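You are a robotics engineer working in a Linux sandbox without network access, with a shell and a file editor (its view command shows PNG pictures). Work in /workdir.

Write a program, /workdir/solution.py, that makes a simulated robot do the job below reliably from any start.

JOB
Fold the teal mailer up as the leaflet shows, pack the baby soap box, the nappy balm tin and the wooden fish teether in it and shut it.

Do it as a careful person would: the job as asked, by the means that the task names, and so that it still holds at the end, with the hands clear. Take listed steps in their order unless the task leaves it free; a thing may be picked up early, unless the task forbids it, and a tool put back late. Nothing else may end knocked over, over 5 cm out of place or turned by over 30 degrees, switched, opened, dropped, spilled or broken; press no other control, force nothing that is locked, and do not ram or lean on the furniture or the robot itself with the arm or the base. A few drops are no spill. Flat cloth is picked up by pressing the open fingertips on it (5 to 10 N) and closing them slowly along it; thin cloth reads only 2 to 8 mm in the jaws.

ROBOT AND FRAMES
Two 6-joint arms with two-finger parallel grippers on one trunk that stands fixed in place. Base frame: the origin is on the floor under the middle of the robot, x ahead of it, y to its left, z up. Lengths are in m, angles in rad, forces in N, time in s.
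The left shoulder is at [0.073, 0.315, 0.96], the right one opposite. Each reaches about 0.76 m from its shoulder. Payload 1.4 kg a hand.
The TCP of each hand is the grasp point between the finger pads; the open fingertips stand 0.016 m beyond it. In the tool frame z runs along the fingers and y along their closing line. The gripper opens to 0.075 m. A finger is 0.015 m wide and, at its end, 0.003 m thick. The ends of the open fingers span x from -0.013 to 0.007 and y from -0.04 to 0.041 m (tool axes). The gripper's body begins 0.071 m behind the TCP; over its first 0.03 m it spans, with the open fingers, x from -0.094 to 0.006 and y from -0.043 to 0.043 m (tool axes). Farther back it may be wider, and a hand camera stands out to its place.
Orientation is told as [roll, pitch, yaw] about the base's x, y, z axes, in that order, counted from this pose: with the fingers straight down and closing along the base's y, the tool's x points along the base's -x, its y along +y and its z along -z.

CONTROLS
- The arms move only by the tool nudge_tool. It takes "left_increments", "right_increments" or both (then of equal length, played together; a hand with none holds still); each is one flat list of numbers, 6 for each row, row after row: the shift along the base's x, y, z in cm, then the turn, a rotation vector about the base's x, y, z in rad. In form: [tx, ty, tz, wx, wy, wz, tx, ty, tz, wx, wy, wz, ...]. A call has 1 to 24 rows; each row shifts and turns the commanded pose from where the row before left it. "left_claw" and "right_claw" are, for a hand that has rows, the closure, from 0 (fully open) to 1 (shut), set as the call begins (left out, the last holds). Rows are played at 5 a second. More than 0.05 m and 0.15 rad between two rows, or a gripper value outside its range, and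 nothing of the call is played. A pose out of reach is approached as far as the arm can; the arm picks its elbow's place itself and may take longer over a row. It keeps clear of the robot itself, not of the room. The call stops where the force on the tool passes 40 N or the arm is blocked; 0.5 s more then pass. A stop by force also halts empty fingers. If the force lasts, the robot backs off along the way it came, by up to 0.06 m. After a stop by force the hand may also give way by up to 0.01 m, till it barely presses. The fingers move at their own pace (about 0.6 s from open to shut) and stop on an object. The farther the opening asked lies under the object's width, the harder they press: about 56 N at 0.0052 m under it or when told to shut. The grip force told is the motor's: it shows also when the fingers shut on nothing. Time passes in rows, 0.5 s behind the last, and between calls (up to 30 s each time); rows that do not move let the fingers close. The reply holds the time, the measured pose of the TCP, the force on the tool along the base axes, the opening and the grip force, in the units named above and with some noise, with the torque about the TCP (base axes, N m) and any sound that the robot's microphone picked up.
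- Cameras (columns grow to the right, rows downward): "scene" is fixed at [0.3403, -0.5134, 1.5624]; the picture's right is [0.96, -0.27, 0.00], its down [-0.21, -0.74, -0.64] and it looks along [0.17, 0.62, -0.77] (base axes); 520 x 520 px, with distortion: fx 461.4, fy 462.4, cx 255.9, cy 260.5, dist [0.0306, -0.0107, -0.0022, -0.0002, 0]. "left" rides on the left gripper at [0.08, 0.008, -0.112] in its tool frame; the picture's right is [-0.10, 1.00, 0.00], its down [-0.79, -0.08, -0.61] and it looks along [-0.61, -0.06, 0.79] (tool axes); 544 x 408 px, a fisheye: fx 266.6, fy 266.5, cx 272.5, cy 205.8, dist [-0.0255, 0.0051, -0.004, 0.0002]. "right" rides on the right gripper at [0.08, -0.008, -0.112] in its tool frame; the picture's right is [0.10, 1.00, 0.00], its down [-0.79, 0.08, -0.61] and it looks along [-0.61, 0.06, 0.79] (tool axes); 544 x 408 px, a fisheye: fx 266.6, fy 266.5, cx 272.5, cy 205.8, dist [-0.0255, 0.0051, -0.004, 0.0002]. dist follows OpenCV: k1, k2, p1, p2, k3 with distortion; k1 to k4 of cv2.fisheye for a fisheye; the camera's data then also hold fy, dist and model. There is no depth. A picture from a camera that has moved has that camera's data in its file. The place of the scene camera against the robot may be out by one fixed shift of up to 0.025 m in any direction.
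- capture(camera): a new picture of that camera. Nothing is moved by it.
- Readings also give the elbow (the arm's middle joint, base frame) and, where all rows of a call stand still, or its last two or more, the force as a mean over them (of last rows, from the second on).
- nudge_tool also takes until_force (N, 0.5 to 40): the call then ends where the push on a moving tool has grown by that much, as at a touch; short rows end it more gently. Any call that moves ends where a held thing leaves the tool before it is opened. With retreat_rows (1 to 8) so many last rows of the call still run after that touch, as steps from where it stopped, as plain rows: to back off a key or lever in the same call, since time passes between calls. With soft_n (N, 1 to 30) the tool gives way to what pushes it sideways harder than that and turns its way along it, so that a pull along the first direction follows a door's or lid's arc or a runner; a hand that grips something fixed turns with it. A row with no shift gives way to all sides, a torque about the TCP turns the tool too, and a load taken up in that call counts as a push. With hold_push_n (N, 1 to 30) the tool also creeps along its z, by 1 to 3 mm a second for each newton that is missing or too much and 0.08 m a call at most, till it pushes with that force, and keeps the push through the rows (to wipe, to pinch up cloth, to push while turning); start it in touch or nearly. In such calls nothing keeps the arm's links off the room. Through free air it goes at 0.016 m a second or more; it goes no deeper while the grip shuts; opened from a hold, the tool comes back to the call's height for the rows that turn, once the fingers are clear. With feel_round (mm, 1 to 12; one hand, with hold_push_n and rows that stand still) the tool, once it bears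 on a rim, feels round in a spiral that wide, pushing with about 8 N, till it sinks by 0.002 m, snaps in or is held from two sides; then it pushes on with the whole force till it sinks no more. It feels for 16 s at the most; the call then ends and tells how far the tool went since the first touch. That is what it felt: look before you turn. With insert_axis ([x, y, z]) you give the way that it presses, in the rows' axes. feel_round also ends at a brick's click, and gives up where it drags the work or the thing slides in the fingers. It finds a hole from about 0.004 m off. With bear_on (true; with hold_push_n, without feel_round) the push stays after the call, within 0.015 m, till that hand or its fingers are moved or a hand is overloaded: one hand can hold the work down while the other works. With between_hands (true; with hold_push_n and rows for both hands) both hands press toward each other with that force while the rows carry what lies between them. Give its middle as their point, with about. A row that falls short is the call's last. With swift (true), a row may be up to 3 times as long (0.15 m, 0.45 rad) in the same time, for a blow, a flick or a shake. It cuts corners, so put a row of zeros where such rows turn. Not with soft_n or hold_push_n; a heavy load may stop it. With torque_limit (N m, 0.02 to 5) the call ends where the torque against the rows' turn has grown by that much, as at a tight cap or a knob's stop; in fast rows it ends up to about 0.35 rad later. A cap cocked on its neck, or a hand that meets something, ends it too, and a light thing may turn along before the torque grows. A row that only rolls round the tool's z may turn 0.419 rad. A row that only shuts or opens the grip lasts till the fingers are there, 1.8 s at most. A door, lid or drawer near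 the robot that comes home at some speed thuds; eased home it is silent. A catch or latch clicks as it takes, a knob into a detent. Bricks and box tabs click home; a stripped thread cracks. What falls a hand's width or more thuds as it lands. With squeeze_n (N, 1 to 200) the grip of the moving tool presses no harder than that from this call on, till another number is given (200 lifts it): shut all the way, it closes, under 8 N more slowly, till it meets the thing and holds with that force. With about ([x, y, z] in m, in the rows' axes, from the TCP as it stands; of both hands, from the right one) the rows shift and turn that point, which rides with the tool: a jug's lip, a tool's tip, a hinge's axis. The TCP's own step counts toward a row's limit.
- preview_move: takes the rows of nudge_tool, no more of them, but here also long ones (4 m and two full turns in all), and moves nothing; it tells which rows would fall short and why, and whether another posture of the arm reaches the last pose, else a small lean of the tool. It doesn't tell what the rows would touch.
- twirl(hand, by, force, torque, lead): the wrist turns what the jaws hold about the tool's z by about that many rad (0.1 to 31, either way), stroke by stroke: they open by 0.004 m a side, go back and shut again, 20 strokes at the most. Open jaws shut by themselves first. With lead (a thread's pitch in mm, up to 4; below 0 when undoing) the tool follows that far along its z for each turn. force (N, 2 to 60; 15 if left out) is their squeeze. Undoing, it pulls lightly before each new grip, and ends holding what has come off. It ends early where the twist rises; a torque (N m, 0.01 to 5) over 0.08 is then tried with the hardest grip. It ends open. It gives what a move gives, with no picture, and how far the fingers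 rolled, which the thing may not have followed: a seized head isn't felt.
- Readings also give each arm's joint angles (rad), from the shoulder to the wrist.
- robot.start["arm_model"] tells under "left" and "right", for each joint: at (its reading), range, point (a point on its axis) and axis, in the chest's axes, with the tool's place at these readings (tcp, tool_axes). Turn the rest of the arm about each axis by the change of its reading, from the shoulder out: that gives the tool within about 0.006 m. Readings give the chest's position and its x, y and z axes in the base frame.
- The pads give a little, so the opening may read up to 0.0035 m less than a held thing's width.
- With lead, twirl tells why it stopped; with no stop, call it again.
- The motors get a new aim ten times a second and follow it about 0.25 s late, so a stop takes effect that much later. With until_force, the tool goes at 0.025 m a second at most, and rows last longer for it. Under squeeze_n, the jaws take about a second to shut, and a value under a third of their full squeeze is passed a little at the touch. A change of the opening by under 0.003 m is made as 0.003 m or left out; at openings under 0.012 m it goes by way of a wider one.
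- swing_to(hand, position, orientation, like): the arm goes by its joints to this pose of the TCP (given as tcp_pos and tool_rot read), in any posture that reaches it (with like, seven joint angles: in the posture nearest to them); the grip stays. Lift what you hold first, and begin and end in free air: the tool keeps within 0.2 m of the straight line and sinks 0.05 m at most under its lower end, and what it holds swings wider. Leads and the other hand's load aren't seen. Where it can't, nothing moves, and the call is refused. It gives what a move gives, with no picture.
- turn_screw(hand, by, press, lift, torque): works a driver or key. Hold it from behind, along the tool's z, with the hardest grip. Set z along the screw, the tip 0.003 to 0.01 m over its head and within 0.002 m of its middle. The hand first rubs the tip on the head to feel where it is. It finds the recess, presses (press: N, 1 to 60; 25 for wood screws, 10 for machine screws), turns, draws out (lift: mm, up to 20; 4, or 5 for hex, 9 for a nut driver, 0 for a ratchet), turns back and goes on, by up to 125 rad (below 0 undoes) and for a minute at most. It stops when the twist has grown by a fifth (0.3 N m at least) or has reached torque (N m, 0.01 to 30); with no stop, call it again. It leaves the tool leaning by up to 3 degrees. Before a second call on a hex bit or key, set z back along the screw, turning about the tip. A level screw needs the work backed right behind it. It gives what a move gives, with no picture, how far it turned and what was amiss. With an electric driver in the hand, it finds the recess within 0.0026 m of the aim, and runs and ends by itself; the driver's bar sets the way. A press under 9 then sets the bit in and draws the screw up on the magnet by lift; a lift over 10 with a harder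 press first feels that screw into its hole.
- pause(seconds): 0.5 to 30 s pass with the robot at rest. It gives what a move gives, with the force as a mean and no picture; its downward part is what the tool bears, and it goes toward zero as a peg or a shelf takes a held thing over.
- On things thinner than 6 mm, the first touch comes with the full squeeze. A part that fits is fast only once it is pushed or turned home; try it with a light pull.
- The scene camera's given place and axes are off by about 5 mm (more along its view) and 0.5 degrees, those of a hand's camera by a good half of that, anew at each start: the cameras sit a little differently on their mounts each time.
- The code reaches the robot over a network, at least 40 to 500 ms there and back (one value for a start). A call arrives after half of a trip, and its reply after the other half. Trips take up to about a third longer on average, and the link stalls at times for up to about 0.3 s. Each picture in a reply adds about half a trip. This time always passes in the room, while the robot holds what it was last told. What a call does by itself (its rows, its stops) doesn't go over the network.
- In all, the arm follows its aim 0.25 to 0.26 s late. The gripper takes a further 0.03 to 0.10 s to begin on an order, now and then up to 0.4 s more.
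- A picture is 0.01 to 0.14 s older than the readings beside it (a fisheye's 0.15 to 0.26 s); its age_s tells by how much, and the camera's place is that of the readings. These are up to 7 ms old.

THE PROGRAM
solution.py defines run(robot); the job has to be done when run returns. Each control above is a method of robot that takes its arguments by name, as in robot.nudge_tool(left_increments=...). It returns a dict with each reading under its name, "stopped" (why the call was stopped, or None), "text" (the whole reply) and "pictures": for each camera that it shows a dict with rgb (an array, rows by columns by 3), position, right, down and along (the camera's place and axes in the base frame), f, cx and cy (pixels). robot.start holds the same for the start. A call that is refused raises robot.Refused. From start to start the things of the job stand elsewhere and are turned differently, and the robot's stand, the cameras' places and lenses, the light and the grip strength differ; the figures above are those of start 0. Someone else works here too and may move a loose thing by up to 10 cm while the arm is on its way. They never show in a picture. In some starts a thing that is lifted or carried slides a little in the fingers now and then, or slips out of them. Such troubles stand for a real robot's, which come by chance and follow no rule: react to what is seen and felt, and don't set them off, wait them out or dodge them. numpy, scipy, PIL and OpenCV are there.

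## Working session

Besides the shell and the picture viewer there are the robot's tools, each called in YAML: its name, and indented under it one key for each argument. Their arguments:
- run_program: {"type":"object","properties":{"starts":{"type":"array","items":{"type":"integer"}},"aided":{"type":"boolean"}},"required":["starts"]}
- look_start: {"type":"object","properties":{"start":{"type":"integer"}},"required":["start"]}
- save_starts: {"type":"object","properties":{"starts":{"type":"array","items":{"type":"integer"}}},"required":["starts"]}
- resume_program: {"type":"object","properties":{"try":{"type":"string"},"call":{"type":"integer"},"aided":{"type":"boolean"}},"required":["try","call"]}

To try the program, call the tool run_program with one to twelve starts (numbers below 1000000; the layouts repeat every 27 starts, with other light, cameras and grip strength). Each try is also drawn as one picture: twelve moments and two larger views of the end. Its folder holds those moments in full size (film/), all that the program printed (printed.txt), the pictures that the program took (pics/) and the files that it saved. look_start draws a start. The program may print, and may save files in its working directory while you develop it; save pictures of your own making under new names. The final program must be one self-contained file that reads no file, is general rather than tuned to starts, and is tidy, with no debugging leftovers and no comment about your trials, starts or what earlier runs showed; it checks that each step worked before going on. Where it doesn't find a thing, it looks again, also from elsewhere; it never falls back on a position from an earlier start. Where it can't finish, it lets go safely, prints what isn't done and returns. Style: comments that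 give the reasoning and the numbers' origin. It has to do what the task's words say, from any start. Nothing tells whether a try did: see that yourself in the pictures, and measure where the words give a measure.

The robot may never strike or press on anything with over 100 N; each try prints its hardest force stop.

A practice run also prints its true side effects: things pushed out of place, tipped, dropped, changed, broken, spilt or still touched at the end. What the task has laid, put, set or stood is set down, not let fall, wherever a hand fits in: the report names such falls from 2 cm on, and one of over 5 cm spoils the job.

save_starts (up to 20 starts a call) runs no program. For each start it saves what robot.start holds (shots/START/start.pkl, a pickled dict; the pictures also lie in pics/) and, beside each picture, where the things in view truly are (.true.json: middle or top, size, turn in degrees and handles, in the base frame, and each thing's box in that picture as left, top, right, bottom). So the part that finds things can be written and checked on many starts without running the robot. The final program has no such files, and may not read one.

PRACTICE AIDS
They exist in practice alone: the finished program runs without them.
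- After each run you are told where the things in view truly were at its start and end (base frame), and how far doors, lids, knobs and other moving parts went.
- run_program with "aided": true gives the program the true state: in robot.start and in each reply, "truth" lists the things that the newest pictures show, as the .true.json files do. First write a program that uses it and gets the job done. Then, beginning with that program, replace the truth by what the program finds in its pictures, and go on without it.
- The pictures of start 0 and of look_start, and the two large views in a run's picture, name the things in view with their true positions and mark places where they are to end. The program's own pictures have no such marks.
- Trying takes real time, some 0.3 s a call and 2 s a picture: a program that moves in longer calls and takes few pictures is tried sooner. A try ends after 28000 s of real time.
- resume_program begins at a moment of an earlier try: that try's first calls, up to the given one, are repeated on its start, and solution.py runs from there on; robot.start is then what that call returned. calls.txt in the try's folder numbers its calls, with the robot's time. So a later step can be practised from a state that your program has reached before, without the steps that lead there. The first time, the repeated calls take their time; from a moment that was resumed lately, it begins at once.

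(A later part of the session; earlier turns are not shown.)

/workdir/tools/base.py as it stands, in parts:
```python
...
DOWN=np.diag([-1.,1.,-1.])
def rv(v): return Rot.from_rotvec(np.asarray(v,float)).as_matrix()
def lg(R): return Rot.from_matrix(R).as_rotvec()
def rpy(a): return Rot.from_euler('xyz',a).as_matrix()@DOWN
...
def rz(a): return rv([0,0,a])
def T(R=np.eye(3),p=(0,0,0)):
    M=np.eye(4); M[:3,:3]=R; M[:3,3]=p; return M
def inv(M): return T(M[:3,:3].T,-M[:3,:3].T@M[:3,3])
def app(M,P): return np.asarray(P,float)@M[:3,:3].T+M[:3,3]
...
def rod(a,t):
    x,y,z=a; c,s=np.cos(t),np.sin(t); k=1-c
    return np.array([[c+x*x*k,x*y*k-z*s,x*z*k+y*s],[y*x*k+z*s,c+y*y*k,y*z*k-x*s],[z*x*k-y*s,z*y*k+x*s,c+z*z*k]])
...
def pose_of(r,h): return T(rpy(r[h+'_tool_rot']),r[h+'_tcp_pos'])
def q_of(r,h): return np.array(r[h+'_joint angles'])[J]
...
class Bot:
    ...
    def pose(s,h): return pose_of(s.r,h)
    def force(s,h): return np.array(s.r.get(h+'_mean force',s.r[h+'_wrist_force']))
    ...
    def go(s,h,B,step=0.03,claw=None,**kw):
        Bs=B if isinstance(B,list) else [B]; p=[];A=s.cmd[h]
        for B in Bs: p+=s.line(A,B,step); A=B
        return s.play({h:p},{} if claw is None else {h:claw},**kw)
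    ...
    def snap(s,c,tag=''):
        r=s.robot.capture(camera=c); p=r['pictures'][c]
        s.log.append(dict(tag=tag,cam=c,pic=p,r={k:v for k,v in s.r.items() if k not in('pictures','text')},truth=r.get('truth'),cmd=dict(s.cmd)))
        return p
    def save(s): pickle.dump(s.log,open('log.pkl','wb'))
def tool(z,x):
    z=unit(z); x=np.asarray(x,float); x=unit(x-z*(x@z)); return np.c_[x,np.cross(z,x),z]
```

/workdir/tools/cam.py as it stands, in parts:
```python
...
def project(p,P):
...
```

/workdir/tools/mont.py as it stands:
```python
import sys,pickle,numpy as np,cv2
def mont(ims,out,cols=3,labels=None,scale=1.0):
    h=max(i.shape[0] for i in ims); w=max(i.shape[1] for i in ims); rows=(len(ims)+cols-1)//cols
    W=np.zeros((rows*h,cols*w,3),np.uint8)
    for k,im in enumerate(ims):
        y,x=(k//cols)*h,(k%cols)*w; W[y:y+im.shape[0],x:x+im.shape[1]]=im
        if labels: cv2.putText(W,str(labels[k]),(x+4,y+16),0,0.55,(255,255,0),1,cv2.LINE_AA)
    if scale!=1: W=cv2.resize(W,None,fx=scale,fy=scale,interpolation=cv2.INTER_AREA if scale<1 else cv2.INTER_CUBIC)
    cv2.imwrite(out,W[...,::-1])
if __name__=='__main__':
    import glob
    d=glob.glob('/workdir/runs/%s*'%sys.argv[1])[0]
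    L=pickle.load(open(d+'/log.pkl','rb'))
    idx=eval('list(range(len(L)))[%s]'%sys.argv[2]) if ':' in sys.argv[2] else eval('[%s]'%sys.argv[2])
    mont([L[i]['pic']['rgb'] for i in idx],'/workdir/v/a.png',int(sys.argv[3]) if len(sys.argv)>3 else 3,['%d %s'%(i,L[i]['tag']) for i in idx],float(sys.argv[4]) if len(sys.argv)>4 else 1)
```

View /workdir/v/a.png

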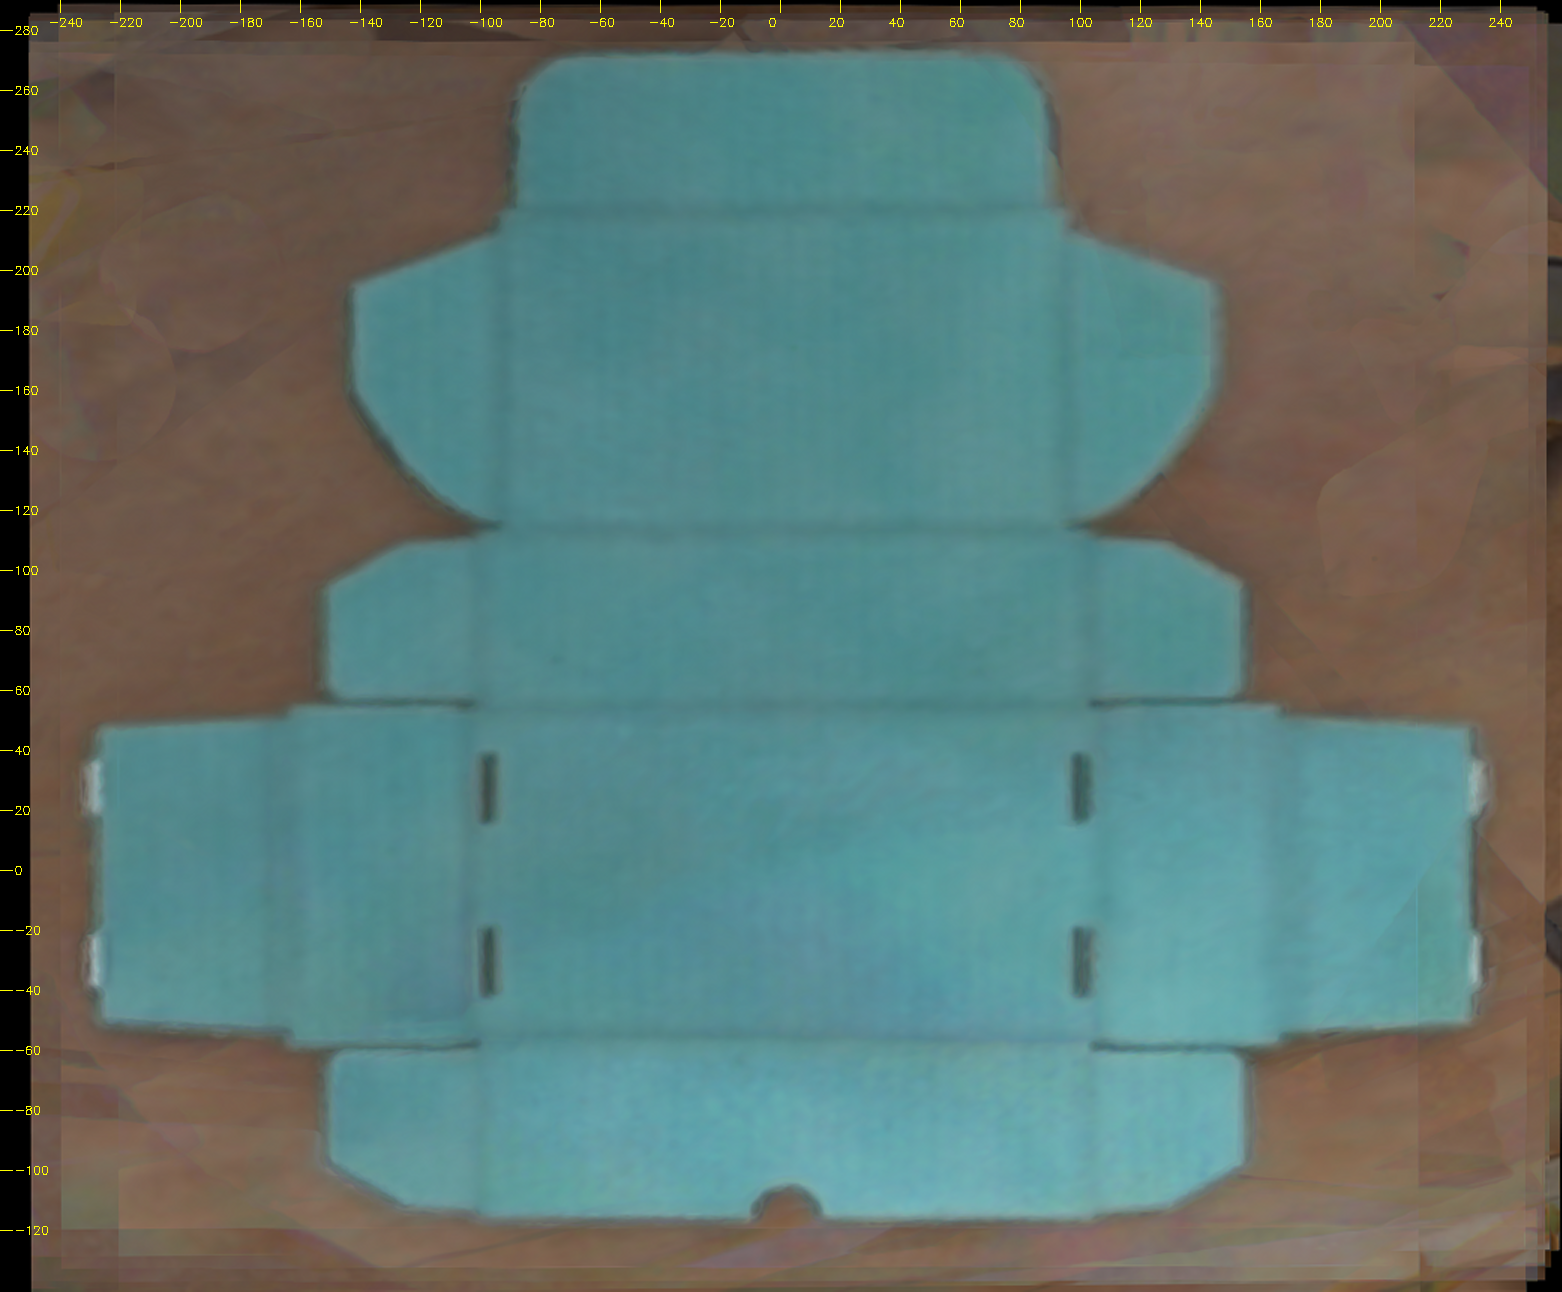

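```bash
cd /workdir && cat > tools/box.py <<'E'
from base import *
from cam import *
TH=0.0028
def _panels():
    P={}
    def add(n,parent,pivot,axis,pts,free):
        P[n]=dict(parent=parent,pivot=np.r_[np.array(pivot)/1000,0],axis=np.array(axis,float),pts=np.array(pts)/1000,free=free)
    def sym(r): return r+[(-u,v) for u,v in r[::-1]]
    add('base',None,(0,0),(1,0,0),sym([(103.3,-54),(103.3,54)]),[])
    add('F','base',(0,-54),(-1,0,0),[(11.5,-112),(99.8,-112),(99.8,-54),(-99.8,-54),(-99.8,-112),(-11.5,-112)],[0,4])
    add('B','base',(0,54),(1,0,0),sym([(99.8,54),(99.8,111.9)]),[])
    add('lid','B',(0,111.9),(1,0,0),sym([(92.3,111.9),(92.3,216.6)]),[])
    add('tuck','lid',(0,216.6),(1,0,0),sym([(88,216.6),(86,254),(81.5,263.5),(72,268)]),[0,1,2,3,4,5,6])
    for s,n in ((1,'R'),(-1,'L')):
        def side(name,parent,u,pts,free):
            add(name+n,parent,(s*u,0),(0,-s,0),[(s*a,b) for a,b in pts],free)
        ear=[(99.8,57),(146,57),(150,61),(150,95),(127,109),(99.8,110.5)]
        side('eF','F',99.8,[(a,-b) for a,b in ear],[0,2,3,4])
        side('eB','B',99.8,ear,[0,2,3,4])
        side('o','base',103.3,[(103.3,-55.5),(161.4,-55.5),(161.4,55.5),(103.3,55.5)],[0,2])
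        side('t','o'+n,161.4,[(161.4,-52),(168.1,-52),(168.1,52),(161.4,52)],[])
        side('i','t'+n,168.1,[(168.1,-51.5),(225.5,-48.5),(225.5,48.5),(168.1,51.5)],[0,1,2])
        side('w','lid',92.3,[(92.3,113.5),(100,115),(110,121),(122,132),(133,146),(142,160),(142,193),(92.3,209.5)],[1,2,3,4,5,6])
    return P
PAN=_panels(); HINGES=[n for n in PAN if n!='base']
def frames(ang):
    F={}
    for n,p in PAN.items():
        if p['parent'] is None: F[n]=np.eye(4); continue
        R=rod(p['axis'],ang.get(n,0.)); F[n]=F[p['parent']]@T(R,p['pivot']-R@p['pivot'])
    return F
def tealness(rgb):
    f=cv2.GaussianBlur(rgb.astype(np.float32),(0,0),0.7)
    return ((f[...,1]+f[...,2])/2-f[...,0])/(f.mean(-1)+12)
def cam_pose(p): return T(Rot.from_matrix(np.c_[p['right'],p['down'],p['along']]).as_matrix(),p['position'])
def with_pose(p,M):
    q=dict(p); q.update(position=M[:3,3],right=M[:3,0],down=M[:3,1],along=M[:3,2]); return q
def draw(p,Mbox,ang,im=None,s=2):
    im=cv2.resize(p['rgb'],None,fx=s,fy=s,interpolation=cv2.INTER_CUBIC) if im is None else im
    for n,F in frames(ang).items():
        q=PAN[n]['pts']; t=np.linspace(0,1,8)[:,None,None]
        e=(q*(1-t)+np.roll(q,-1,0)*t).transpose(1,0,2).reshape(-1,2)
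        uv=project(p,app(Mbox@F,np.c_[e,np.zeros(len(e))]))
        cv2.polylines(im,[np.int32(((uv+.5)*s-.5)*16)],True,(255,60,0),1,cv2.LINE_AA,4)
    return im
E
cat > tools/flat.py <<'E'
from box import *
from scipy.ndimage import map_coordinates
def flat_samples(step=0.005):
    out=[]
    for n,p in PAN.items():
        q=p['pts']; c=q.mean(0)
        for i in p['free']:
            a,b=q[i],q[(i+1)%len(q)]; L=np.linalg.norm(b-a); t=(b-a)/L; nn=np.array([t[1],-t[0]]); nn*=np.sign(nn@(a-c))
            if n[0]=='e' and i==0: continue
            k=max(1,int(L/step))
            for j in range(k):
                x=a+(b-a)*(j+.5)/k
                if n[0]=='o' and abs(x[0])<.153: continue
                if n[0]=='i' and i==1 and .016<abs(x[1])<.04: continue
                out.append((x,nn,n+str(i)))
    for s in (1,-1):
        for r in (1,-1):
            for v in (.02,.024,.028,.032,.036):
                out.append((np.array([s*.0945,r*v]),np.array([s,0.]),'sl0')); out.append((np.array([s*.0995,r*v]),np.array([-s,0.]),'sl1'))
            out.append((np.array([s*.097,r*.017]),np.array([0.,r]),'sl2')); out.append((np.array([s*.097,r*.039]),np.array([0.,-r]),'sl3'))
    return np.array([np.r_[o[0],0] for o in out]),np.array([np.r_[o[1],0] for o in out]),np.array([o[2] for o in out])
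SP,SN,SL=flat_samples()
def grip_mask(p,opening):
    m=np.zeros(p['rgb'].shape[:2],np.uint8); return m
def match(p,tl,P,N,rng):
    uv=project(p,P); tg=project(p,P+np.cross([0,0,1.],N)*1e-3)-uv; n=np.c_[tg[:,1],-tg[:,0]]; n/=np.linalg.norm(n,axis=1,keepdims=True)
    n*=np.sign(((project(p,P+N*1e-3)-uv)*n).sum(1))[:,None]
    s=np.arange(-rng-2,rng+2.01,0.5); X=uv[:,None]+s[None,:,None]*n[:,None]
    v=map_coordinates(tl,[X[...,1],X[...,0]],order=1,cval=np.nan)
    g=np.nan_to_num(v[:,:-4]-v[:,4:],nan=0); sm=s[2:-2]
    k=np.clip(np.argmax(g*np.exp(-.5*(sm/rng)**2),1),1,len(sm)-2); i=np.arange(len(P))
    a,b,c=g[i,k-1],g[i,k],g[i,k+1]; d=sm[k]+.5*np.clip(.5*(a-c)/np.minimum(a-2*b+c,-1e-9),-1,1)
    return uv+d[:,None]*n,n,b>0.12
def fit_cam(p,Mbox,rngs=(30,20,14,10,6,4,3,3,2)):
    tl=tealness(p['rgb']); C=inv(Mbox)@cam_pose(p)
    for rng in rngs:
        P=SP.copy(); P[:,2]=np.where(((C[:3,3]-P)*SN).sum(1)>0,-TH/2,TH/2)
        m,n,ok=match(with_pose(p,C),tl,P,SN,rng)
        def res(x): return ((project(with_pose(p,T(rv(x[3:])@C[:3,:3],C[:3,3]+x[:3])),P)-m)*n).sum(1)
        x=np.zeros(6)
        for _ in range(3):
            r=res(x); Jm=np.array([(res(x+1e-5*e)-r)/1e-5 for e in np.eye(6)]).T
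            w=ok/(1+(r/(rng/4))**2)**2
            H=Jm.T@(Jm*w[:,None])+np.diag([1e4]*3+[1e2]*3)*rng
            x-=np.linalg.solve(H,Jm.T@(w*r))
        r=res(x); C=T(rv(x[3:])@C[:3,:3],C[:3,3]+x[:3])
    return Mbox@C,r,ok&(abs(r)<1.2),H,m,P
E
cat > tools/c1.py <<'E'
import sys; sys.path.insert(0,'/workdir/tools')
from flat import *; from mont import mont
L=pickle.load(open('runs/004_start9/log.pkl','rb'))
Mb=T(rz(np.radians(-91.3)),[.333,.003,.7414]); ims=[]; out=[]
for i,e in enumerate(L):
    if e['cam']=='scene': continue
    p=e['pic']; C,r,ok,H,m,P=fit_cam(p,Mb); C0=cam_pose(p); M=pose_of(e['r'],e['cam']); Mt=C@inv(C0)@M
    print(i,ok.sum(),'%.2f'%r[ok].std(),'dtcp mm',np.round(1000*(Mt-M)[:3,3],1),'deg',np.round(np.degrees(lg(Mt[:3,:3]@M[:3,:3].T)),1),'sd',np.round(1000*np.sqrt(np.diag(np.linalg.inv(H))[:3])*.5,1))
    ims.append(draw(with_pose(p,C),Mb,{},s=1)); out.append((e,C,r,ok,H,m,P))
mont(ims[:9],'v/a.png',3,scale=.8); pickle.dump(out,open('v/c1.pkl','wb'))
E
python3 tools/c1.py | awk 'NR%2==1'
```

```text
0 207 0.49 dtcp mm [ 1.  -2.9 -0.4] deg [-1.2  0.8  3. ] sd [0.3 0.4 0.2]
2 209 0.42 dtcp mm [ 3.3 -9.  -4.7] deg [-2.1  0.1  2.7] sd [0.6 0.4 0.4]
4 262 0.45 dtcp mm [ 1.6 -3.2  1.1] deg [-2.   1.7  3. ] sd [0.4 0.5 0.4]
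6 186 0.45 dtcp mm [ 4.8 -3.3  4.1] deg [-1.6  2.   2.9] sd [0.6 0.4 0.4]
8 165 0.44 dtcp mm [  6.7 -11.7  -1.4] deg [-3.7  0.4  2.7] sd [0.4 0.3 0.2]
11 188 0.45 dtcp mm [ 4.6 -4.   1.3] deg [-1.9  1.5  3. ] sd [0.3 0.5 0.3]
13 249 0.39 dtcp mm [ 2.4 -6.4 -5.4] deg [-3.4  0.3  2.2] sd [0.2 0.3 0.3]
15 237 0.42 dtcp mm [ 1.8 -5.3 -1.6] deg [-1.8  1.2  2.6] sd [0.4 0.4 0.5]
17 174 0.42 dtcp mm [ 5.  -3.5  4. ] deg [-2.4  2.   2.4] sd [0.4 0.4 0.6]
19 166 0.43 dtcp mm [ 3.6 -3.   1.8] deg [-1.8  0.9  3. ] sd [0.2 0.4 0.2]
22 190 0.49 dtcp mm [ 6.5 -9.9 -2.2] deg [-4.1 -0.4  2.8] sd [0.2 0.1 0.2]
24 154 0.38 dtcp mm [-1.  -4.3 -3.6] deg [-3.2  0.7  2.2] sd [0.3 0.2 0.4]
26 159 0.54 dtcp mm [ 0.4 -6.8 -2.5] deg [-2.4  0.6  2.9] sd [0.4 0.2 0.1]
28 175 0.42 dtcp mm [ 4.2 -7.6 -3.9] deg [-4.1 -0.1  2.5] sd [0.6 1.1 0.7]
30 260 0.50 dtcp mm [ 3.5 -9.5 -4. ] deg [-3.7 -0.4  2.5] sd [0.5 0.4 0.4]
33 183 0.57 dtcp mm [9.  4.8 1.1] deg [ 2.4  1.1 -2.9] sd [0.3 0.4 0.3]
35 127 0.42 dtcp mm [2.2 5.7 2. ] deg [ 2.5  2.  -2.8] sd [0.2 0.3 0.2]
37 253 0.47 dtcp mm [ 1.9  4.8 -1.5] deg [ 0.9  0.7 -3. ] sd [0.3 0.4 0.3]
39 167 0.44 dtcp mm [4.4 3.7 0.1] deg [ 0.9  1.7 -3.1] sd [0.3 0.3 0.2]
41 187 0.47 dtcp mm [ 5.   8.7 -7.2] deg [ 2.9 -0.6 -2.6] sd [0.3 0.3 0.2]
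44 197 0.45 dtcp mm [5.2 4.7 0.1] deg [ 2.2  1.5 -2.9] sd [0.2 0.2 0.1]
46 208 0.50 dtcp mm [ 2.   5.7 -3. ] deg [ 1.7  0.1 -2.8] sd [0.4 0.3 0.3]
48 167 0.47 dtcp mm [ 2.8  7.2 -1. ] deg [ 2.9  0.9 -3.1] sd [0.3 0.2 0.2]
50 171 0.50 dtcp mm [ 3.8  6.1 -2.7] deg [ 3.7  0.8 -2.7] sd [0.2 0.3 0.3]
52 245 0.34 dtcp mm [ 0.6  4.1 -2.9] deg [ 1.2  0.3 -2.7] sd [0.2 0.3 0.4]
55 157 0.47 dtcp mm [ 1.2  4.6 -5.8] deg [ 3.4  1.  -2.2] sd [0.3 0.2 0.3]
57 207 0.48 dtcp mm [4.3 7.6 0.9] deg [ 3.9  1.2 -2.4] sd [0.3 0.3 0.4]
59 192 0.39 dtcp mm [ 2.4  2.  -0.4] deg [ 0.9  1.1 -3.2] sd [0.2 0.3 0.3]
61 229 0.46 dtcp mm [ 3.8  7.  -5.1] deg [ 2.6 -0.2 -3. ] sd [0.5 0.4 0.2]
63 214 0.49 dtcp mm [ 0.7  5.4 -1.5] deg [ 2.5  1.2 -3.2] sd [0.4 0.3 0.3]
```

View /workdir/v/a.png

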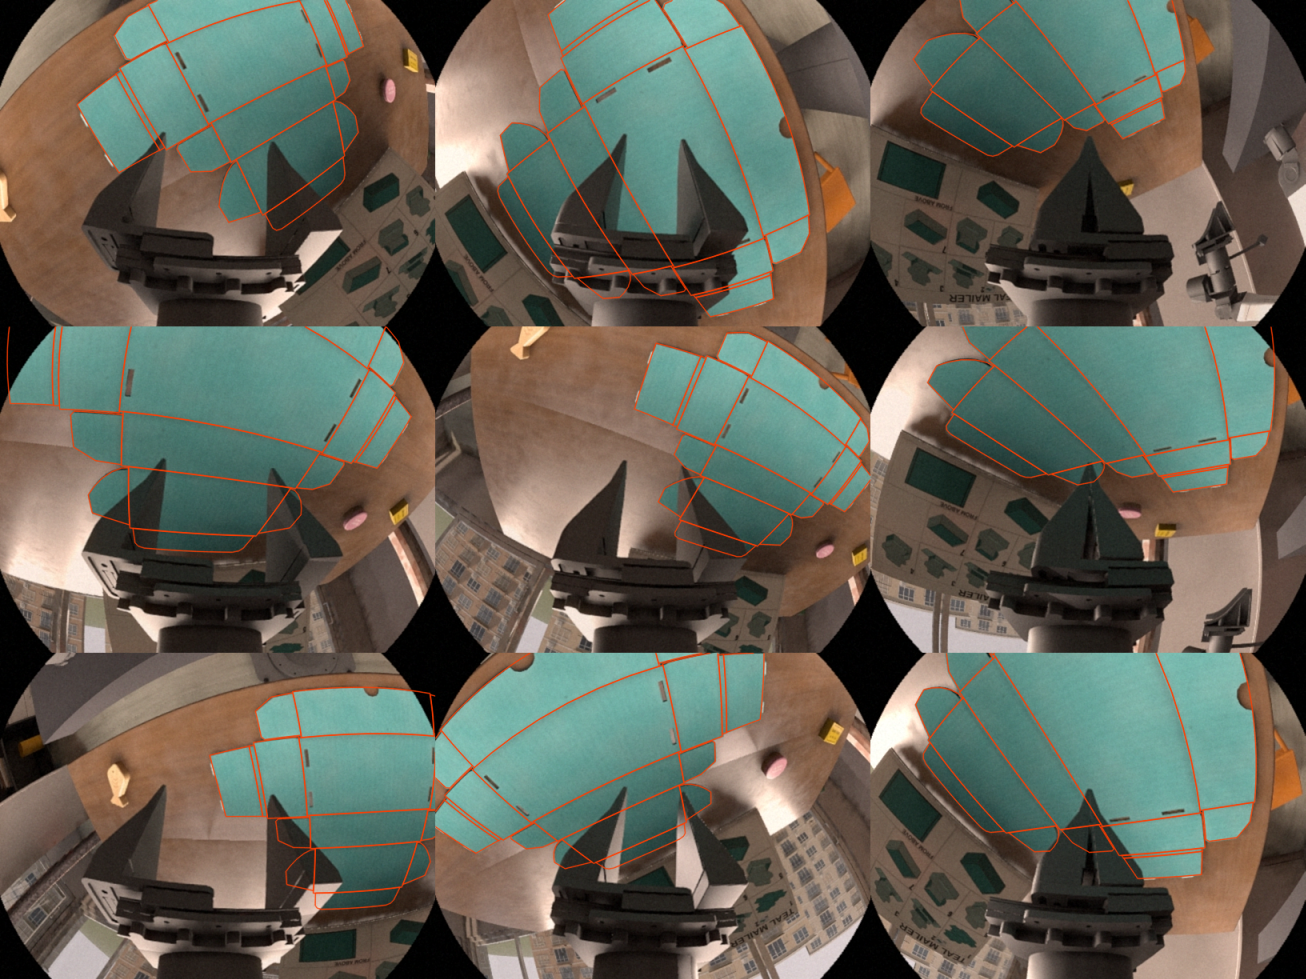

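```bash
cd /workdir && cat > tools/c2.py <<'E'
import sys; sys.path.insert(0,'/workdir/tools')
from flat import *
from scipy.optimize import least_squares
out=pickle.load(open('v/c1.pkl','rb')); st=pickle.load(open('shots/9/start.pkl','rb'))
Mb=T(rz(np.radians(-91.3)),[.333,.003,.7414])
# outline residuals in mm
acc={}
for e,C,r,ok,H,m,P in out:
    p=with_pose(e['pic'],inv(Mb)@C); d=ray(p,m); o=p['position']; X=o+d*((P[:,2:]-o[2])/d[:,2:])
    off=((X-P)*SN).sum(1)*1000; near=np.linalg.norm(P-o,axis=1)<.25
    for l,x,k,n in zip(SL,off,abs(r)<3,near):
        if k and n: acc.setdefault(l.replace('R','').replace('L',''),[]).append(x)
print({str(k):(round(float(np.median(v)),1),len(v)) for k,v in acc.items()})
def grav(arm,q):
    M,pts,axs,fr=arm.fk(q,True)
    com=[(1,(pts[1]+pts[2])/2,1.4),(2,(pts[2]+pts[3])/2,1.0),(3,pts[4],.45),(4,pts[5],.4),(5,app(M,[-.044,0,-.085]),.6)]
    return np.array([sum(axs[i]@np.cross(c-pts[i],[0,0,-9.8*m]) for k,c,m in com if k>=i) for i in range(6)])
for h in ('right','left'):
    arm=Arm(st,h); print(h); prev=None
    for e,C,r,ok,H,m,P in out:
        if e['cam']!=h: continue
        q=q_of(e['r'],h); M=pose_of(e['r'],h); Mt=C@inv(cam_pose(e['pic']))@M
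        q0,_=arm.ik(M,q); q1,_=arm.ik(Mt,q)
        if prev is not None and h=='right': print(np.round(np.degrees(q1-q0),1),np.round(grav(arm,q),2),np.round(q-prev,1),np.round(1000*(arm.fk(q)-M)[:3,3],1))
        prev=q
E
python3 tools/c2.py
```

```text
{'o0': (-1.4, 70), 'o2': (0.1, 71), 'i0': (-1.5, 320), 'sl1': (-0.1, 429), 'sl2': (0.1, 88), 'F0': (-2.0, 286), 'F4': (-2.1, 410), 'eF2': (-1.5, 211), 'eF3': (-2.0, 171), 'eF4': (-1.9, 181), 'eB2': (-0.0, 186), 'eB3': (-1.0, 124), 'eB4': (-0.4, 132), 'i2': (-0.0, 321), 'w1': (-0.9, 45), 'sl0': (0.1, 415), 'sl3': (-0.6, 84), 'i1': (-1.5, 298), 'w2': (-0.1, 65), 'w3': (0.0, 54), 'w4': (-0.2, 37), 'w5': (-0.9, 47), 'w6': (0.0, 43), 'tuck6': (-2.5, 12), 'tuck5': (-2.9, 1)}
right
[-0.3  2.6 -4.4  3.7  1.6 -3. ] [ 0.   11.41  4.25 -0.32 -0.13  0.  ] [ 0.7  0.5 -0.6  0.4  0.7 -0.8] [-0.3 -0.  -0.4]
[-0.6  1.8 -2.2  3.2  0.9 -3.9] [ 0.    9.55  5.37  0.59  0.23 -0.  ] [-0.3 -0.5  0.4 -0.4 -0.6 -0.3] [-0.4 -0.2 -0.5]
[-0.1  1.7 -3.1  3.9  1.6 -3. ] [ 0.   10.27  4.87  0.55  0.06 -0.  ] [ 0.   0.2  0.1 -0.3  0.3  0.7] [-0.2  0.2 -0.1]
[ 0.3  2.  -2.6  2.6  1.1 -2.8] [ 0.    7.92  4.91  0.2  -0.1   0.  ] [-0.2 -0.3  0.1  0.5  0.3 -0.2] [ 0.3 -0.1  0.1]
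[-0.9  1.  -1.   2.3  0.2 -4.3] [0.   8.58 5.15 1.03 0.   0.  ] [ 0.3  0.1  0.3 -0.9 -0.2 -0.4] [ 0.4 -0.4 -0.1]
[-0.1  2.6 -3.8  3.3  1.3 -2.7] [ 0.    7.53  4.24 -0.31 -0.08  0.  ] [-0.2 -0.  -0.2  1.1  0.1  1.1] [0.  0.5 0.1]
[-0.5  1.3 -1.4  2.4  0.8 -3.9] [ 0.    8.38  5.05  0.92 -0.05 -0.  ] [ 0.3  0.   0.2 -1.  -0.   0.3] [-0.3 -0.2 -0.4]
[-0.9  1.2 -1.6  2.8  0.9 -4. ] [ 0.   10.39  4.9   0.6  -0.13  0.  ] [ 0.1  0.3 -0.4  0.3  0.1 -1.3] [ 0.5 -0.4  0.6]
[-0.5  1.5 -2.1  2.2  1.3 -3.4] [ 0.    7.44  3.66 -0.24 -0.18 -0.  ] [-0.2 -0.3  0.4  0.4  0.1 -0.7] [-0.1 -0.  -0. ]
[-0.4  1.6 -2.1  2.5  0.9 -3.4] [ 0.    6.97  4.39  0.16 -0.06  0.  ] [-0.2 -0.2  0.  -0.1 -0.2 -0.4] [-0.6 -0.3 -0.3]
[ 0.   2.9 -4.8  4.2  1.3 -2.9] [ 0.   11.52  5.16  0.34 -0.05  0.  ] [ 0.1  0.6 -1.1  0.4 -0.   0.6] [-0.2 -0.4 -0.3]
[-0.4  1.6 -1.1  1.9  0.6 -3.7] [0.   4.8  5.33 1.15 0.04 0.  ] [-0.1 -1.   1.5 -1.1 -0.1  0.1] [-0.2 -0.3 -0.3]
[ 0.2  2.7 -4.9  4.4  1.1 -3.2] [ 0.   10.36  4.22 -0.16  0.24 -0.  ] [-0.4  0.9 -1.   1.  -0.3 -0.9] [-0.1 -0.5 -0.1]
[-0.2  2.3 -2.3  2.4  0.9 -3.2] [ 0.    4.59  5.09  0.56  0.17 -0.  ] [-0.  -0.9  0.8 -0.4  0.1  1.7] [ 0.  -0.3 -0.3]
[ 0.8  1.9 -3.1  4.   2.7 -2.3] [ 0.    8.03  4.54  0.5  -0.03  0.  ] [ 0.3  0.5 -0.3 -0.2  0.3 -1.4] [-0.  -0.6 -0.3]
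[-0.2  2.5 -3.7  3.4  1.4 -2.4] [ 0.    7.95  4.04 -0.41 -0.18  0.  ] [ 0.3  0.1 -0.2  0.7  0.3  2.4] [-0.3 -0.1  0.1]
[ 0.   1.8 -2.3  3.1  1.6 -3. ] [ 0.    7.69  5.35  0.66 -0.13  0.  ] [ 0.1 -0.2  0.  -0.5 -0.1 -0.5] [-0.6  0.  -0. ]
[ 0.2  3.3 -6.3  4.7  1.5 -2.6] [ 0.   11.94  4.71 -0.09  0.   -0.  ] [-0.2  0.8 -0.9  0.6 -0.2 -1. ] [-0.2 -0.2 -0. ]
[-0.3  1.4 -1.5  2.4  0.9 -3.4] [0.   5.93 4.   0.72 0.11 0.  ] [-0.2 -0.9  1.6 -1.2 -0.2 -0.6] [-0.7 -0.1 -0.2]
[-0.6  1.3 -1.3  2.4  1.3 -4.1] [ 0.    7.92  4.38  0.68 -0.13  0.  ] [ 0.6  0.2 -0.3  0.1  0.4  0.8] [-0.5 -0.2 -0.3]
[-3.2 -5.   8.4 -7.7 -3.  -4.1] [ 0.    6.33  4.79  0.46 -0.21  0.  ] [-0.4 -0.3  0.   0.4  0.1 -0.8] [-0.1 -0.3 -0.2]
[ 0.3  1.2 -2.8  4.5  1.5 -3. ] [ 0.    8.94  4.92  0.95  0.16 -0.  ] [-0.2  0.3 -0.2 -0.5 -0.7  1.5] [ 0.1 -0.7 -0.5]
[ 0.3  2.1 -3.5  3.2  1.1 -2.7] [ 0.   10.4   4.76  0.01  0.3  -0.  ] [-0.1  0.2 -0.7  1.  -0.2 -1.5] [0.1 0.3 0.4]
[-0.   2.9 -5.3  4.7  1.4 -3. ] [ 0.   12.21  5.03  0.28  0.1  -0.  ] [ 0.3  0.3 -0.3 -0.2  0.3  1.7] [ 0.1 -0.4 -0.6]
[-0.2  1.6 -1.8  2.4  0.8 -3.2] [ 0.    5.47  4.98  0.82 -0.08  0.  ] [-0.1 -1.   1.4 -0.7  0.3 -0.9] [-0.1  0.   0.1]
[-0.3  1.  -0.3  1.2  0.9 -3.8] [ 0.   10.61  5.55  0.76 -0.26  0.  ] [ 0.5  0.6 -1.   0.4  0.3 -0.1] [-0.4  0.1  0.5]
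[-0.2  1.3 -1.4  2.5  1.4 -3.7] [ 0.    7.37  4.44  0.93 -0.15  0.  ] [-0.1 -0.3  0.9 -0.8 -0.2  0.7] [-0.3  0.4  0.5]
[-0.2  1.7 -2.4  3.2  1.9 -3.1] [ 0.    9.82  5.27  0.49 -0.03 -0.  ] [ 0.   0.2 -0.9  0.9 -0.2  0.6] [ 0.1 -0.2 -0.4]
[ 0.2  3.  -4.8  4.2  1.5 -3. ] [ 0.   11.54  5.11  0.29 -0.08  0.  ] [-0.1  0.3 -0.5  0.3  0.1 -1.6] [ 0.1 -0.4  0.2]
left
```

```bash
cd /workdir && sed -i 's|P\[:,2\]=np.where(((C\[:3,3\]-P)\*SN).sum(1)>0,-TH/2,TH/2)|P[:,2]=TH/2|' tools/flat.py && python3 tools/c1.py | awk '{s+=$3;n++}END{print s/n}' && python3 tools/c2.py | head -1 && python3 -c "
import pickle,cv2
L=pickle.load(open('runs/004_start9/log.pkl','rb'))
import sys; sys.path.insert(0,'tools')
from mont import mont
mont([L[1]['pic']['rgb'][20:200,130:330],L[8]['pic']['rgb'][130:310,330:530],L[9]['pic']['rgb'][110:290,180:380]],'v/a.png',3,scale=2.5)"
```

```text
0.451
{'sl0': (0.1, 435), 'sl1': (0.6, 435), 'sl2': (0.4, 89), 'F0': (-2.1, 301), 'F4': (-2.1, 410), 'eF2': (-1.5, 212), 'eF3': (-1.7, 163), 'eF4': (-1.9, 181), 'eB2': (-0.2, 183), 'eB3': (-1.0, 124), 'eB4': (-0.3, 132), 'o0': (-1.3, 75), 'o2': (0.2, 69), 'i0': (-1.5, 326), 'i2': (0.1, 321), 'w1': (0.1, 49), 'sl3': (-0.0, 85), 'i1': (-1.9, 297), 'w2': (0.7, 67), 'w3': (0.6, 58), 'w4': (-0.1, 39), 'w5': (-1.3, 53), 'tuck0': (0.5, 1), 'w6': (-0.2, 42), 'tuck6': (-2.4, 13), 'tuck5': (-2.8, 1)}
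```

View /workdir/v/a.png

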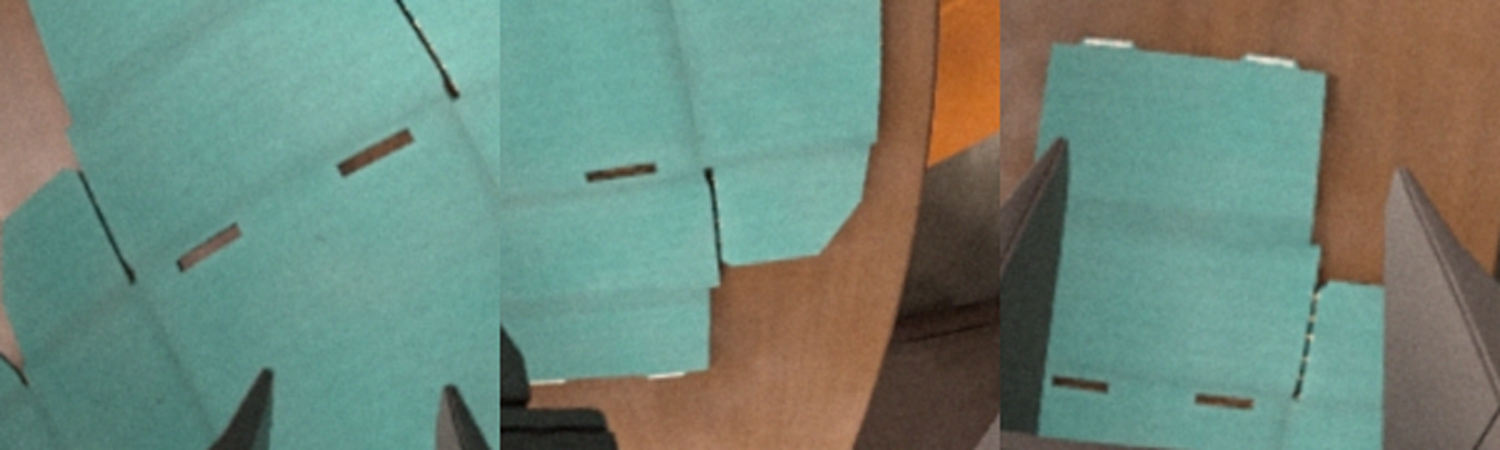

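```bash
cd /workdir && cat > tools/c3.py <<'E'
import sys; sys.path.insert(0,'/workdir/tools')
import flat
from flat import *
out=pickle.load(open('v/c1.pkl','rb'))
Mb=T(rz(np.radians(-91.3)),[.333,.003,.7414])
cls=np.array([l.replace('R','').replace('L','').replace('eF','e').replace('eB','e').replace('F4','F0').replace('o2','o0').replace('i2','i0') for l in SL])
cls=np.array([{'tuck6':'tuck0','tuck5':'tuck1','tuck4':'tuck2'}.get(c,c) for c in cls])
names=sorted(set(cls)); off=dict.fromkeys(names,0.); S0=SP.copy(); Cs=[inv(Mb)@o[1] for o in out]
fixed={'sl0':None}
for it in range(6):
    # bundle: per-class offsets, camera poses eliminated
    A=np.zeros((len(names)+3,)*2); bb=np.zeros(len(names)+3); rs=[]
    for k,(e,*_) in enumerate(out):
        p=dict(e['pic']); C=Cs[k]; P=S0+SN*np.array([off[c] for c in cls])[:,None]; P[:,2]=TH/2
        if it==0: e['tl']=tealness(p['rgb'])
        m,n,ok=match(with_pose(p,C),e['tl'],P,SN,4 if it<3 else 2.5)
        def res(x,P=P,p=p): return ((project(with_pose(p,T(rv(x[3:])@C[:3,:3],C[:3,3]+x[:3])),P)-m)*n).sum(1)
        x=np.zeros(6)
        for _ in range(3):
            r=res(x); Jm=np.array([(res(x+1e-5*u)-r)/1e-5 for u in np.eye(6)]).T; w=ok/(1+(r/(1.5 if it<3 else .7))**2)**2
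            H=Jm.T@(Jm*w[:,None]); x-=np.linalg.solve(H,Jm.T@(w*r))
        r=res(x); Cs[k]=T(rv(x[3:])@C[:3,:3],C[:3,3]+x[:3]); rs+=list(r[ok&(abs(r)<1.5)])
        dn=(res(x,P+SN*1e-5)-r)/1e-5; K=np.array([(cls==c)*dn for c in names]+[np.ones(len(r))*1e3]+[0*r]*2).T
        Kw=K*w[:,None]; G=Jm.T@Kw; A+=K.T@Kw-G.T@np.linalg.solve(H,G); bb+=Kw.T@r-G.T@np.linalg.solve(H,Jm.T@(w*r))
    pr=np.zeros(len(bb)); pr[names.index('sl0')]=1; pr[names.index('sl1')]=-1   # slot centre fixes the scale
    cur=np.r_[[off[c] for c in names],0,0,0]
    d=-np.linalg.solve(A+1e5*np.eye(len(bb))+1e12*np.outer(pr,pr),bb+1e12*pr*(pr@cur-0.0000))
    for c,x in zip(names,d): off[c]+=x
    print(np.std(rs),len(rs),d[-3]*1e3)
print({str(k):round(float(v)*1000,1) for k,v in off.items()})
pickle.dump([(o[0],Mb@C) for o,C in zip(out,Cs)],open('v/c3.pkl','wb'))
E
python3 tools/c3.py
```

```text
0.5015330315597212 12329 -0.09697440086889236
0.3554436940143131 12632 -0.13454691242666447
0.34738689953894825 12630 -0.13948460858928996
0.35764900340520356 12626 -0.07916843475576651
0.36144258946873026 12618 -0.08160062935018857
0.3621464622389342 12609 -0.07737895442850302
{'F0': 1.2, 'e2': 1.0, 'e3': 0.0, 'e4': 0.6, 'i0': 0.8, 'i1': 0.3, 'o0': 0.9, 'sl0': 0.8, 'sl1': 0.8, 'sl2': 1.0, 'sl3': 0.2, 'tuck0': 0.9, 'tuck1': 0.8, 'tuck2': 1.3, 'tuck3': 3.0, 'w1': 0.0, 'w2': 0.8, 'w3': 0.7, 'w4': 0.2, 'w5': -0.5, 'w6': 1.6}
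```

```bash
cd /workdir && python3 - <<'E'
import re
s=open('tools/box.py').read()
s=s.replace("[(11.5,-112),(99.8,-112),(99.8,-54),(-99.8,-54),(-99.8,-112),(-11.5,-112)]","[(11.5,-112.6),(99.8,-112.6),(99.8,-54),(-99.8,-54),(-99.8,-112.6),(-11.5,-112.6)]")
s=s.replace("[(88,216.6),(86,254),(81.5,263.5),(72,268)]","[(88.5,216.6),(86.5,254),(82,264),(72,269.7)]")
s=s.replace("[(99.8,57),(146,57),(150,61),(150,95),(127,109),(99.8,110.5)]","[(99.8,57),(146,57),(150.3,61),(150.3,94.3),(126.3,109.1),(99.8,110.6)]")
s=s.replace("55.5","56.1").replace("[(168.1,-51.5),(225.5,-48.5),(225.5,48.5),(168.1,51.5)]","[(168.1,-52.1),(224.9,-49.1),(224.9,49.1),(168.1,52.1)]")
s=s.replace("(142,160),(142,193),(92.3,209.5)","(141,159),(141,194),(92.3,210.2)").replace("(110,121),(122,132),(133,146)","(110,120),(122,131),(133,145.3)")
open('tools/box.py','w').write(s)
s=open('tools/flat.py').read()
s=s.replace(".0945",".0949").replace(".0995",".0983").replace("r*.017","r*.018").replace("r*.039","r*.0387")
open('tools/flat.py','w').write(s)
E
cat > tools/c4.py <<'E'
import sys; sys.path.insert(0,'/workdir/tools')
from flat import *
from scipy.optimize import least_squares
out=pickle.load(open('v/c3.pkl','rb')); st=pickle.load(open('shots/9/start.pkl','rb'))
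Mb=T(rz(np.radians(-91.3)),[.333,.003,.7414])
def grav(arm,q):
    M,pts,axs,fr=arm.fk(q,True)
    com=[(1,(pts[1]+pts[2])/2,1.4),(2,(pts[2]+pts[3])/2,1.0),(3,pts[4],.45),(4,pts[5],.4),(5,app(M,[-.044,0,-.085]),.6)]
    return np.array([sum(axs[i]@np.cross(c-pts[i],[0,0,-9.8*m]) for k,c,m in com if k>=i) for i in range(6)])
D={}
for h in ('right','left'):
    arm=Arm(st,h); prev=None; rows=[]
    for e,C in out:
        if e['cam']!=h: continue
        C,r,ok,H,m,P=fit_cam(with_pose(e['pic'],C),Mb,(4,3,3,2,2))
        q=q_of(e['r'],h); M=pose_of(e['r'],h); X=inv(M)@cam_pose(e['pic'])
        q0,_=arm.ik(M,q)
        if prev is not None: rows.append((q0,grav(arm,q),np.sign(q-prev),C,X,e['r'][h+'_opening'],ok.sum()))
        prev=q
    D[h]=rows
pickle.dump(D,open('v/c4.pkl','wb'))
for h in D:
    arm=Arm(st,h); rows=D[h]
    for feats in (['o'],['o','g'],['o','g','s'],['o','g','d'],['o','g','q'],['o','g','s','d','q']):
        def res(x):
            o=[]
            for q,g,d,C,X,_,_n in rows:
                f={'o':np.ones(6),'g':g,'s':np.tanh(g/.05),'d':d,'q':q-arm.at}
                dq=sum(x[6+6*k:12+6*k]*f[n] for k,n in enumerate(feats))
                A=arm.fk(q+dq)@X@T(rv(x[3:6]),x[:3])@inv(X); B=C@inv(X)
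                o.append(np.r_[1000*(A-B)[:3,3],150*lg(A[:3,:3]@B[:3,:3].T)])
            return np.r_[np.ravel(o),x[:3]/.003,x[3:6]/.006,x[6:]/.05]
        x=least_squares(res,np.zeros(6+6*len(feats)),loss='soft_l1').x
        r=res(x)[:6*len(rows)].reshape(-1,6)
        print(h,feats,np.round(1.48*np.median(abs(r),0),2),np.round(np.sort(np.linalg.norm(r[:,:3],axis=1))[-3:],1))
        if len(feats) in(2,5): print(np.round(x[:3]*1000,1),np.round(np.degrees(x[3:6]),2)); print(np.round(np.degrees(x[6:].reshape(-1,6)),2))
E
python3 tools/c4.py
```

```text
right ['o'] [1.53 3.98 2.56 0.8  0.63 0.77] [ 6.4  6.9 18.4]
right ['o', 'g'] [1.12 2.81 1.51 1.06 0.54 0.7 ] [ 5.   6.4 18. ]
[ 0.1  2.5 -0.6] [ 0.08 -0.07 -0.1 ]
[[-0.07  2.29 -3.08  2.26  1.32 -3.08]
 [-0.   -0.08  0.25  0.53 -1.31  0.  ]]
right ['o', 'g', 's'] [1.17 2.77 1.47 0.99 0.52 0.71] [ 5.   6.4 18. ]
right ['o', 'g', 'd'] [1.06 2.08 1.3  0.89 0.47 0.73] [ 4.4  6.2 17.7]
right ['o', 'g', 'q'] [1.05 1.63 0.86 0.92 0.59 0.73] [ 3.5  4.8 18.4]
right ['o', 'g', 's', 'd', 'q'] [0.82 1.57 0.92 0.68 0.44 0.71] [ 3.8  4.  17.3]
[-0.   2.2 -1.4] [ 0.02 -0.1  -0.12]
[[ 0.05  0.39 -1.53  2.15  1.32 -3.02]
 [ 0.    0.13  0.19  0.02 -0.33 -0.  ]
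 [ 0.    0.39 -1.53  0.21 -0.01 -0.04]
 [-0.05 -0.02  0.07  0.25 -0.03 -0.06]
 [-0.9  -1.11  0.22 -0.52  0.19 -0.09]]
left ['o'] [1.88 2.13 2.09 0.52 0.71 0.59] [4.4 5.1 6.8]
left ['o', 'g'] [1.3  1.33 1.12 0.6  0.75 0.51] [3.8 4.1 5.5]
[-1.6  0.3  1.2] [-0.08 -0.03  0.07]
[[-0.22  1.87 -3.72  2.33  1.14 -3.39]
 [ 0.   -0.05  0.35  0.49 -0.71 -0.  ]]
left ['o', 'g', 's'] [1.21 1.28 1.15 0.55 0.67 0.54] [3.6 4.4 5.7]
left ['o', 'g', 'd'] [1.02 1.43 0.76 0.52 0.64 0.62] [3.6 4.2 5. ]
left ['o', 'g', 'q'] [0.74 1.02 0.75 0.57 0.65 0.87] [2.7 2.8 3.3]
left ['o', 'g', 's', 'd', 'q'] [0.83 1.04 0.75 0.55 0.53 0.86] [2.6 2.9 3.1]
[-1.3  0.6  0.6] [-0.1  -0.06  0.03]
[[ 0.    0.19 -1.83  2.41  1.22 -3.34]
 [ 0.    0.17  0.31  0.01 -0.43 -0.  ]
 [-0.    0.19 -1.83  0.07  0.05 -0.02]
 [-0.   -0.   -0.01 -0.03 -0.02  0.  ]
 [-1.04 -1.06  0.55 -0.09  0.07 -0.07]]
```

```bash
cd /workdir && cat > solution.py <<'E'
import sys; sys.path.insert(0,'/workdir/tools')
from base import *
def run(robot):
    b=Bot(robot)
    b.go('right',T(rpy([0,0,0]),[0.25,-0.2,0.93]))
    # left camera looks horizontally towards -y
    a=np.radians(37.5)
    R=tool([0,-np.cos(a),-np.sin(a)],[0,np.sin(a),-np.cos(a)])
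    Rl=tool([0,-np.sin(a),-np.cos(a)],[0,np.cos(a),-np.sin(a)])
    Rl=rv([-0.6,0,0])@rz(-np.pi/2)@DOWN
    b.go('left',[T(rpy([0,0,-.5]),[0.28,0.25,0.93]),T(Rl,[0.3,0.05,0.86])],claw=0)
    for yaw,claw in ((0,0),(0,1),(1.57,1),(1.57,0),(.8,.5),(-.9,1),(2.6,1)):
        R=rz(yaw)@DOWN; p=np.array([0.3,-0.14,0.87])+R[:,0]*.044
        b.go('right',T(R,p),claw=claw); b.r=robot.pause(seconds=.5); b.snap('left'); 
    b.go('left',T(rpy([0,0,-.5]),[0.28,0.3,0.93]))
    # touch the base of the blank at several tilts
    for tx,ty in ((0,0),(.5,0),(-.5,0),(0,.4),(0,-.4),(0,-.8),(0,-1.1),(.9,0)):
        R=rz(.8)@rv([tx,ty,0])@DOWN; tip=np.array([.33,-.07,.77])
        M=T(R,tip-.016*R[:,2]); b.go('right',[T(R,M[:3,3]+[0,0,.05]),M],claw=1)
        z=[]
        for k in range(16):
            b.go('right',T(R,b.cmd['right'][:3,3]-[0,0,.003])); z.append((round(1000*app(b.pose('right'),[0,0,.016])[2],1),b.force('right')[2]))
            if b.force('right')[2]>9: break
        print(tx,ty,[(float(a),float(c)) for a,c in z[4:]]); b.snap('right','touch')
        b.go('right',T(R,M[:3,3]+[0,0,.05]))
    b.save()
E
```

```text
(no output)
```

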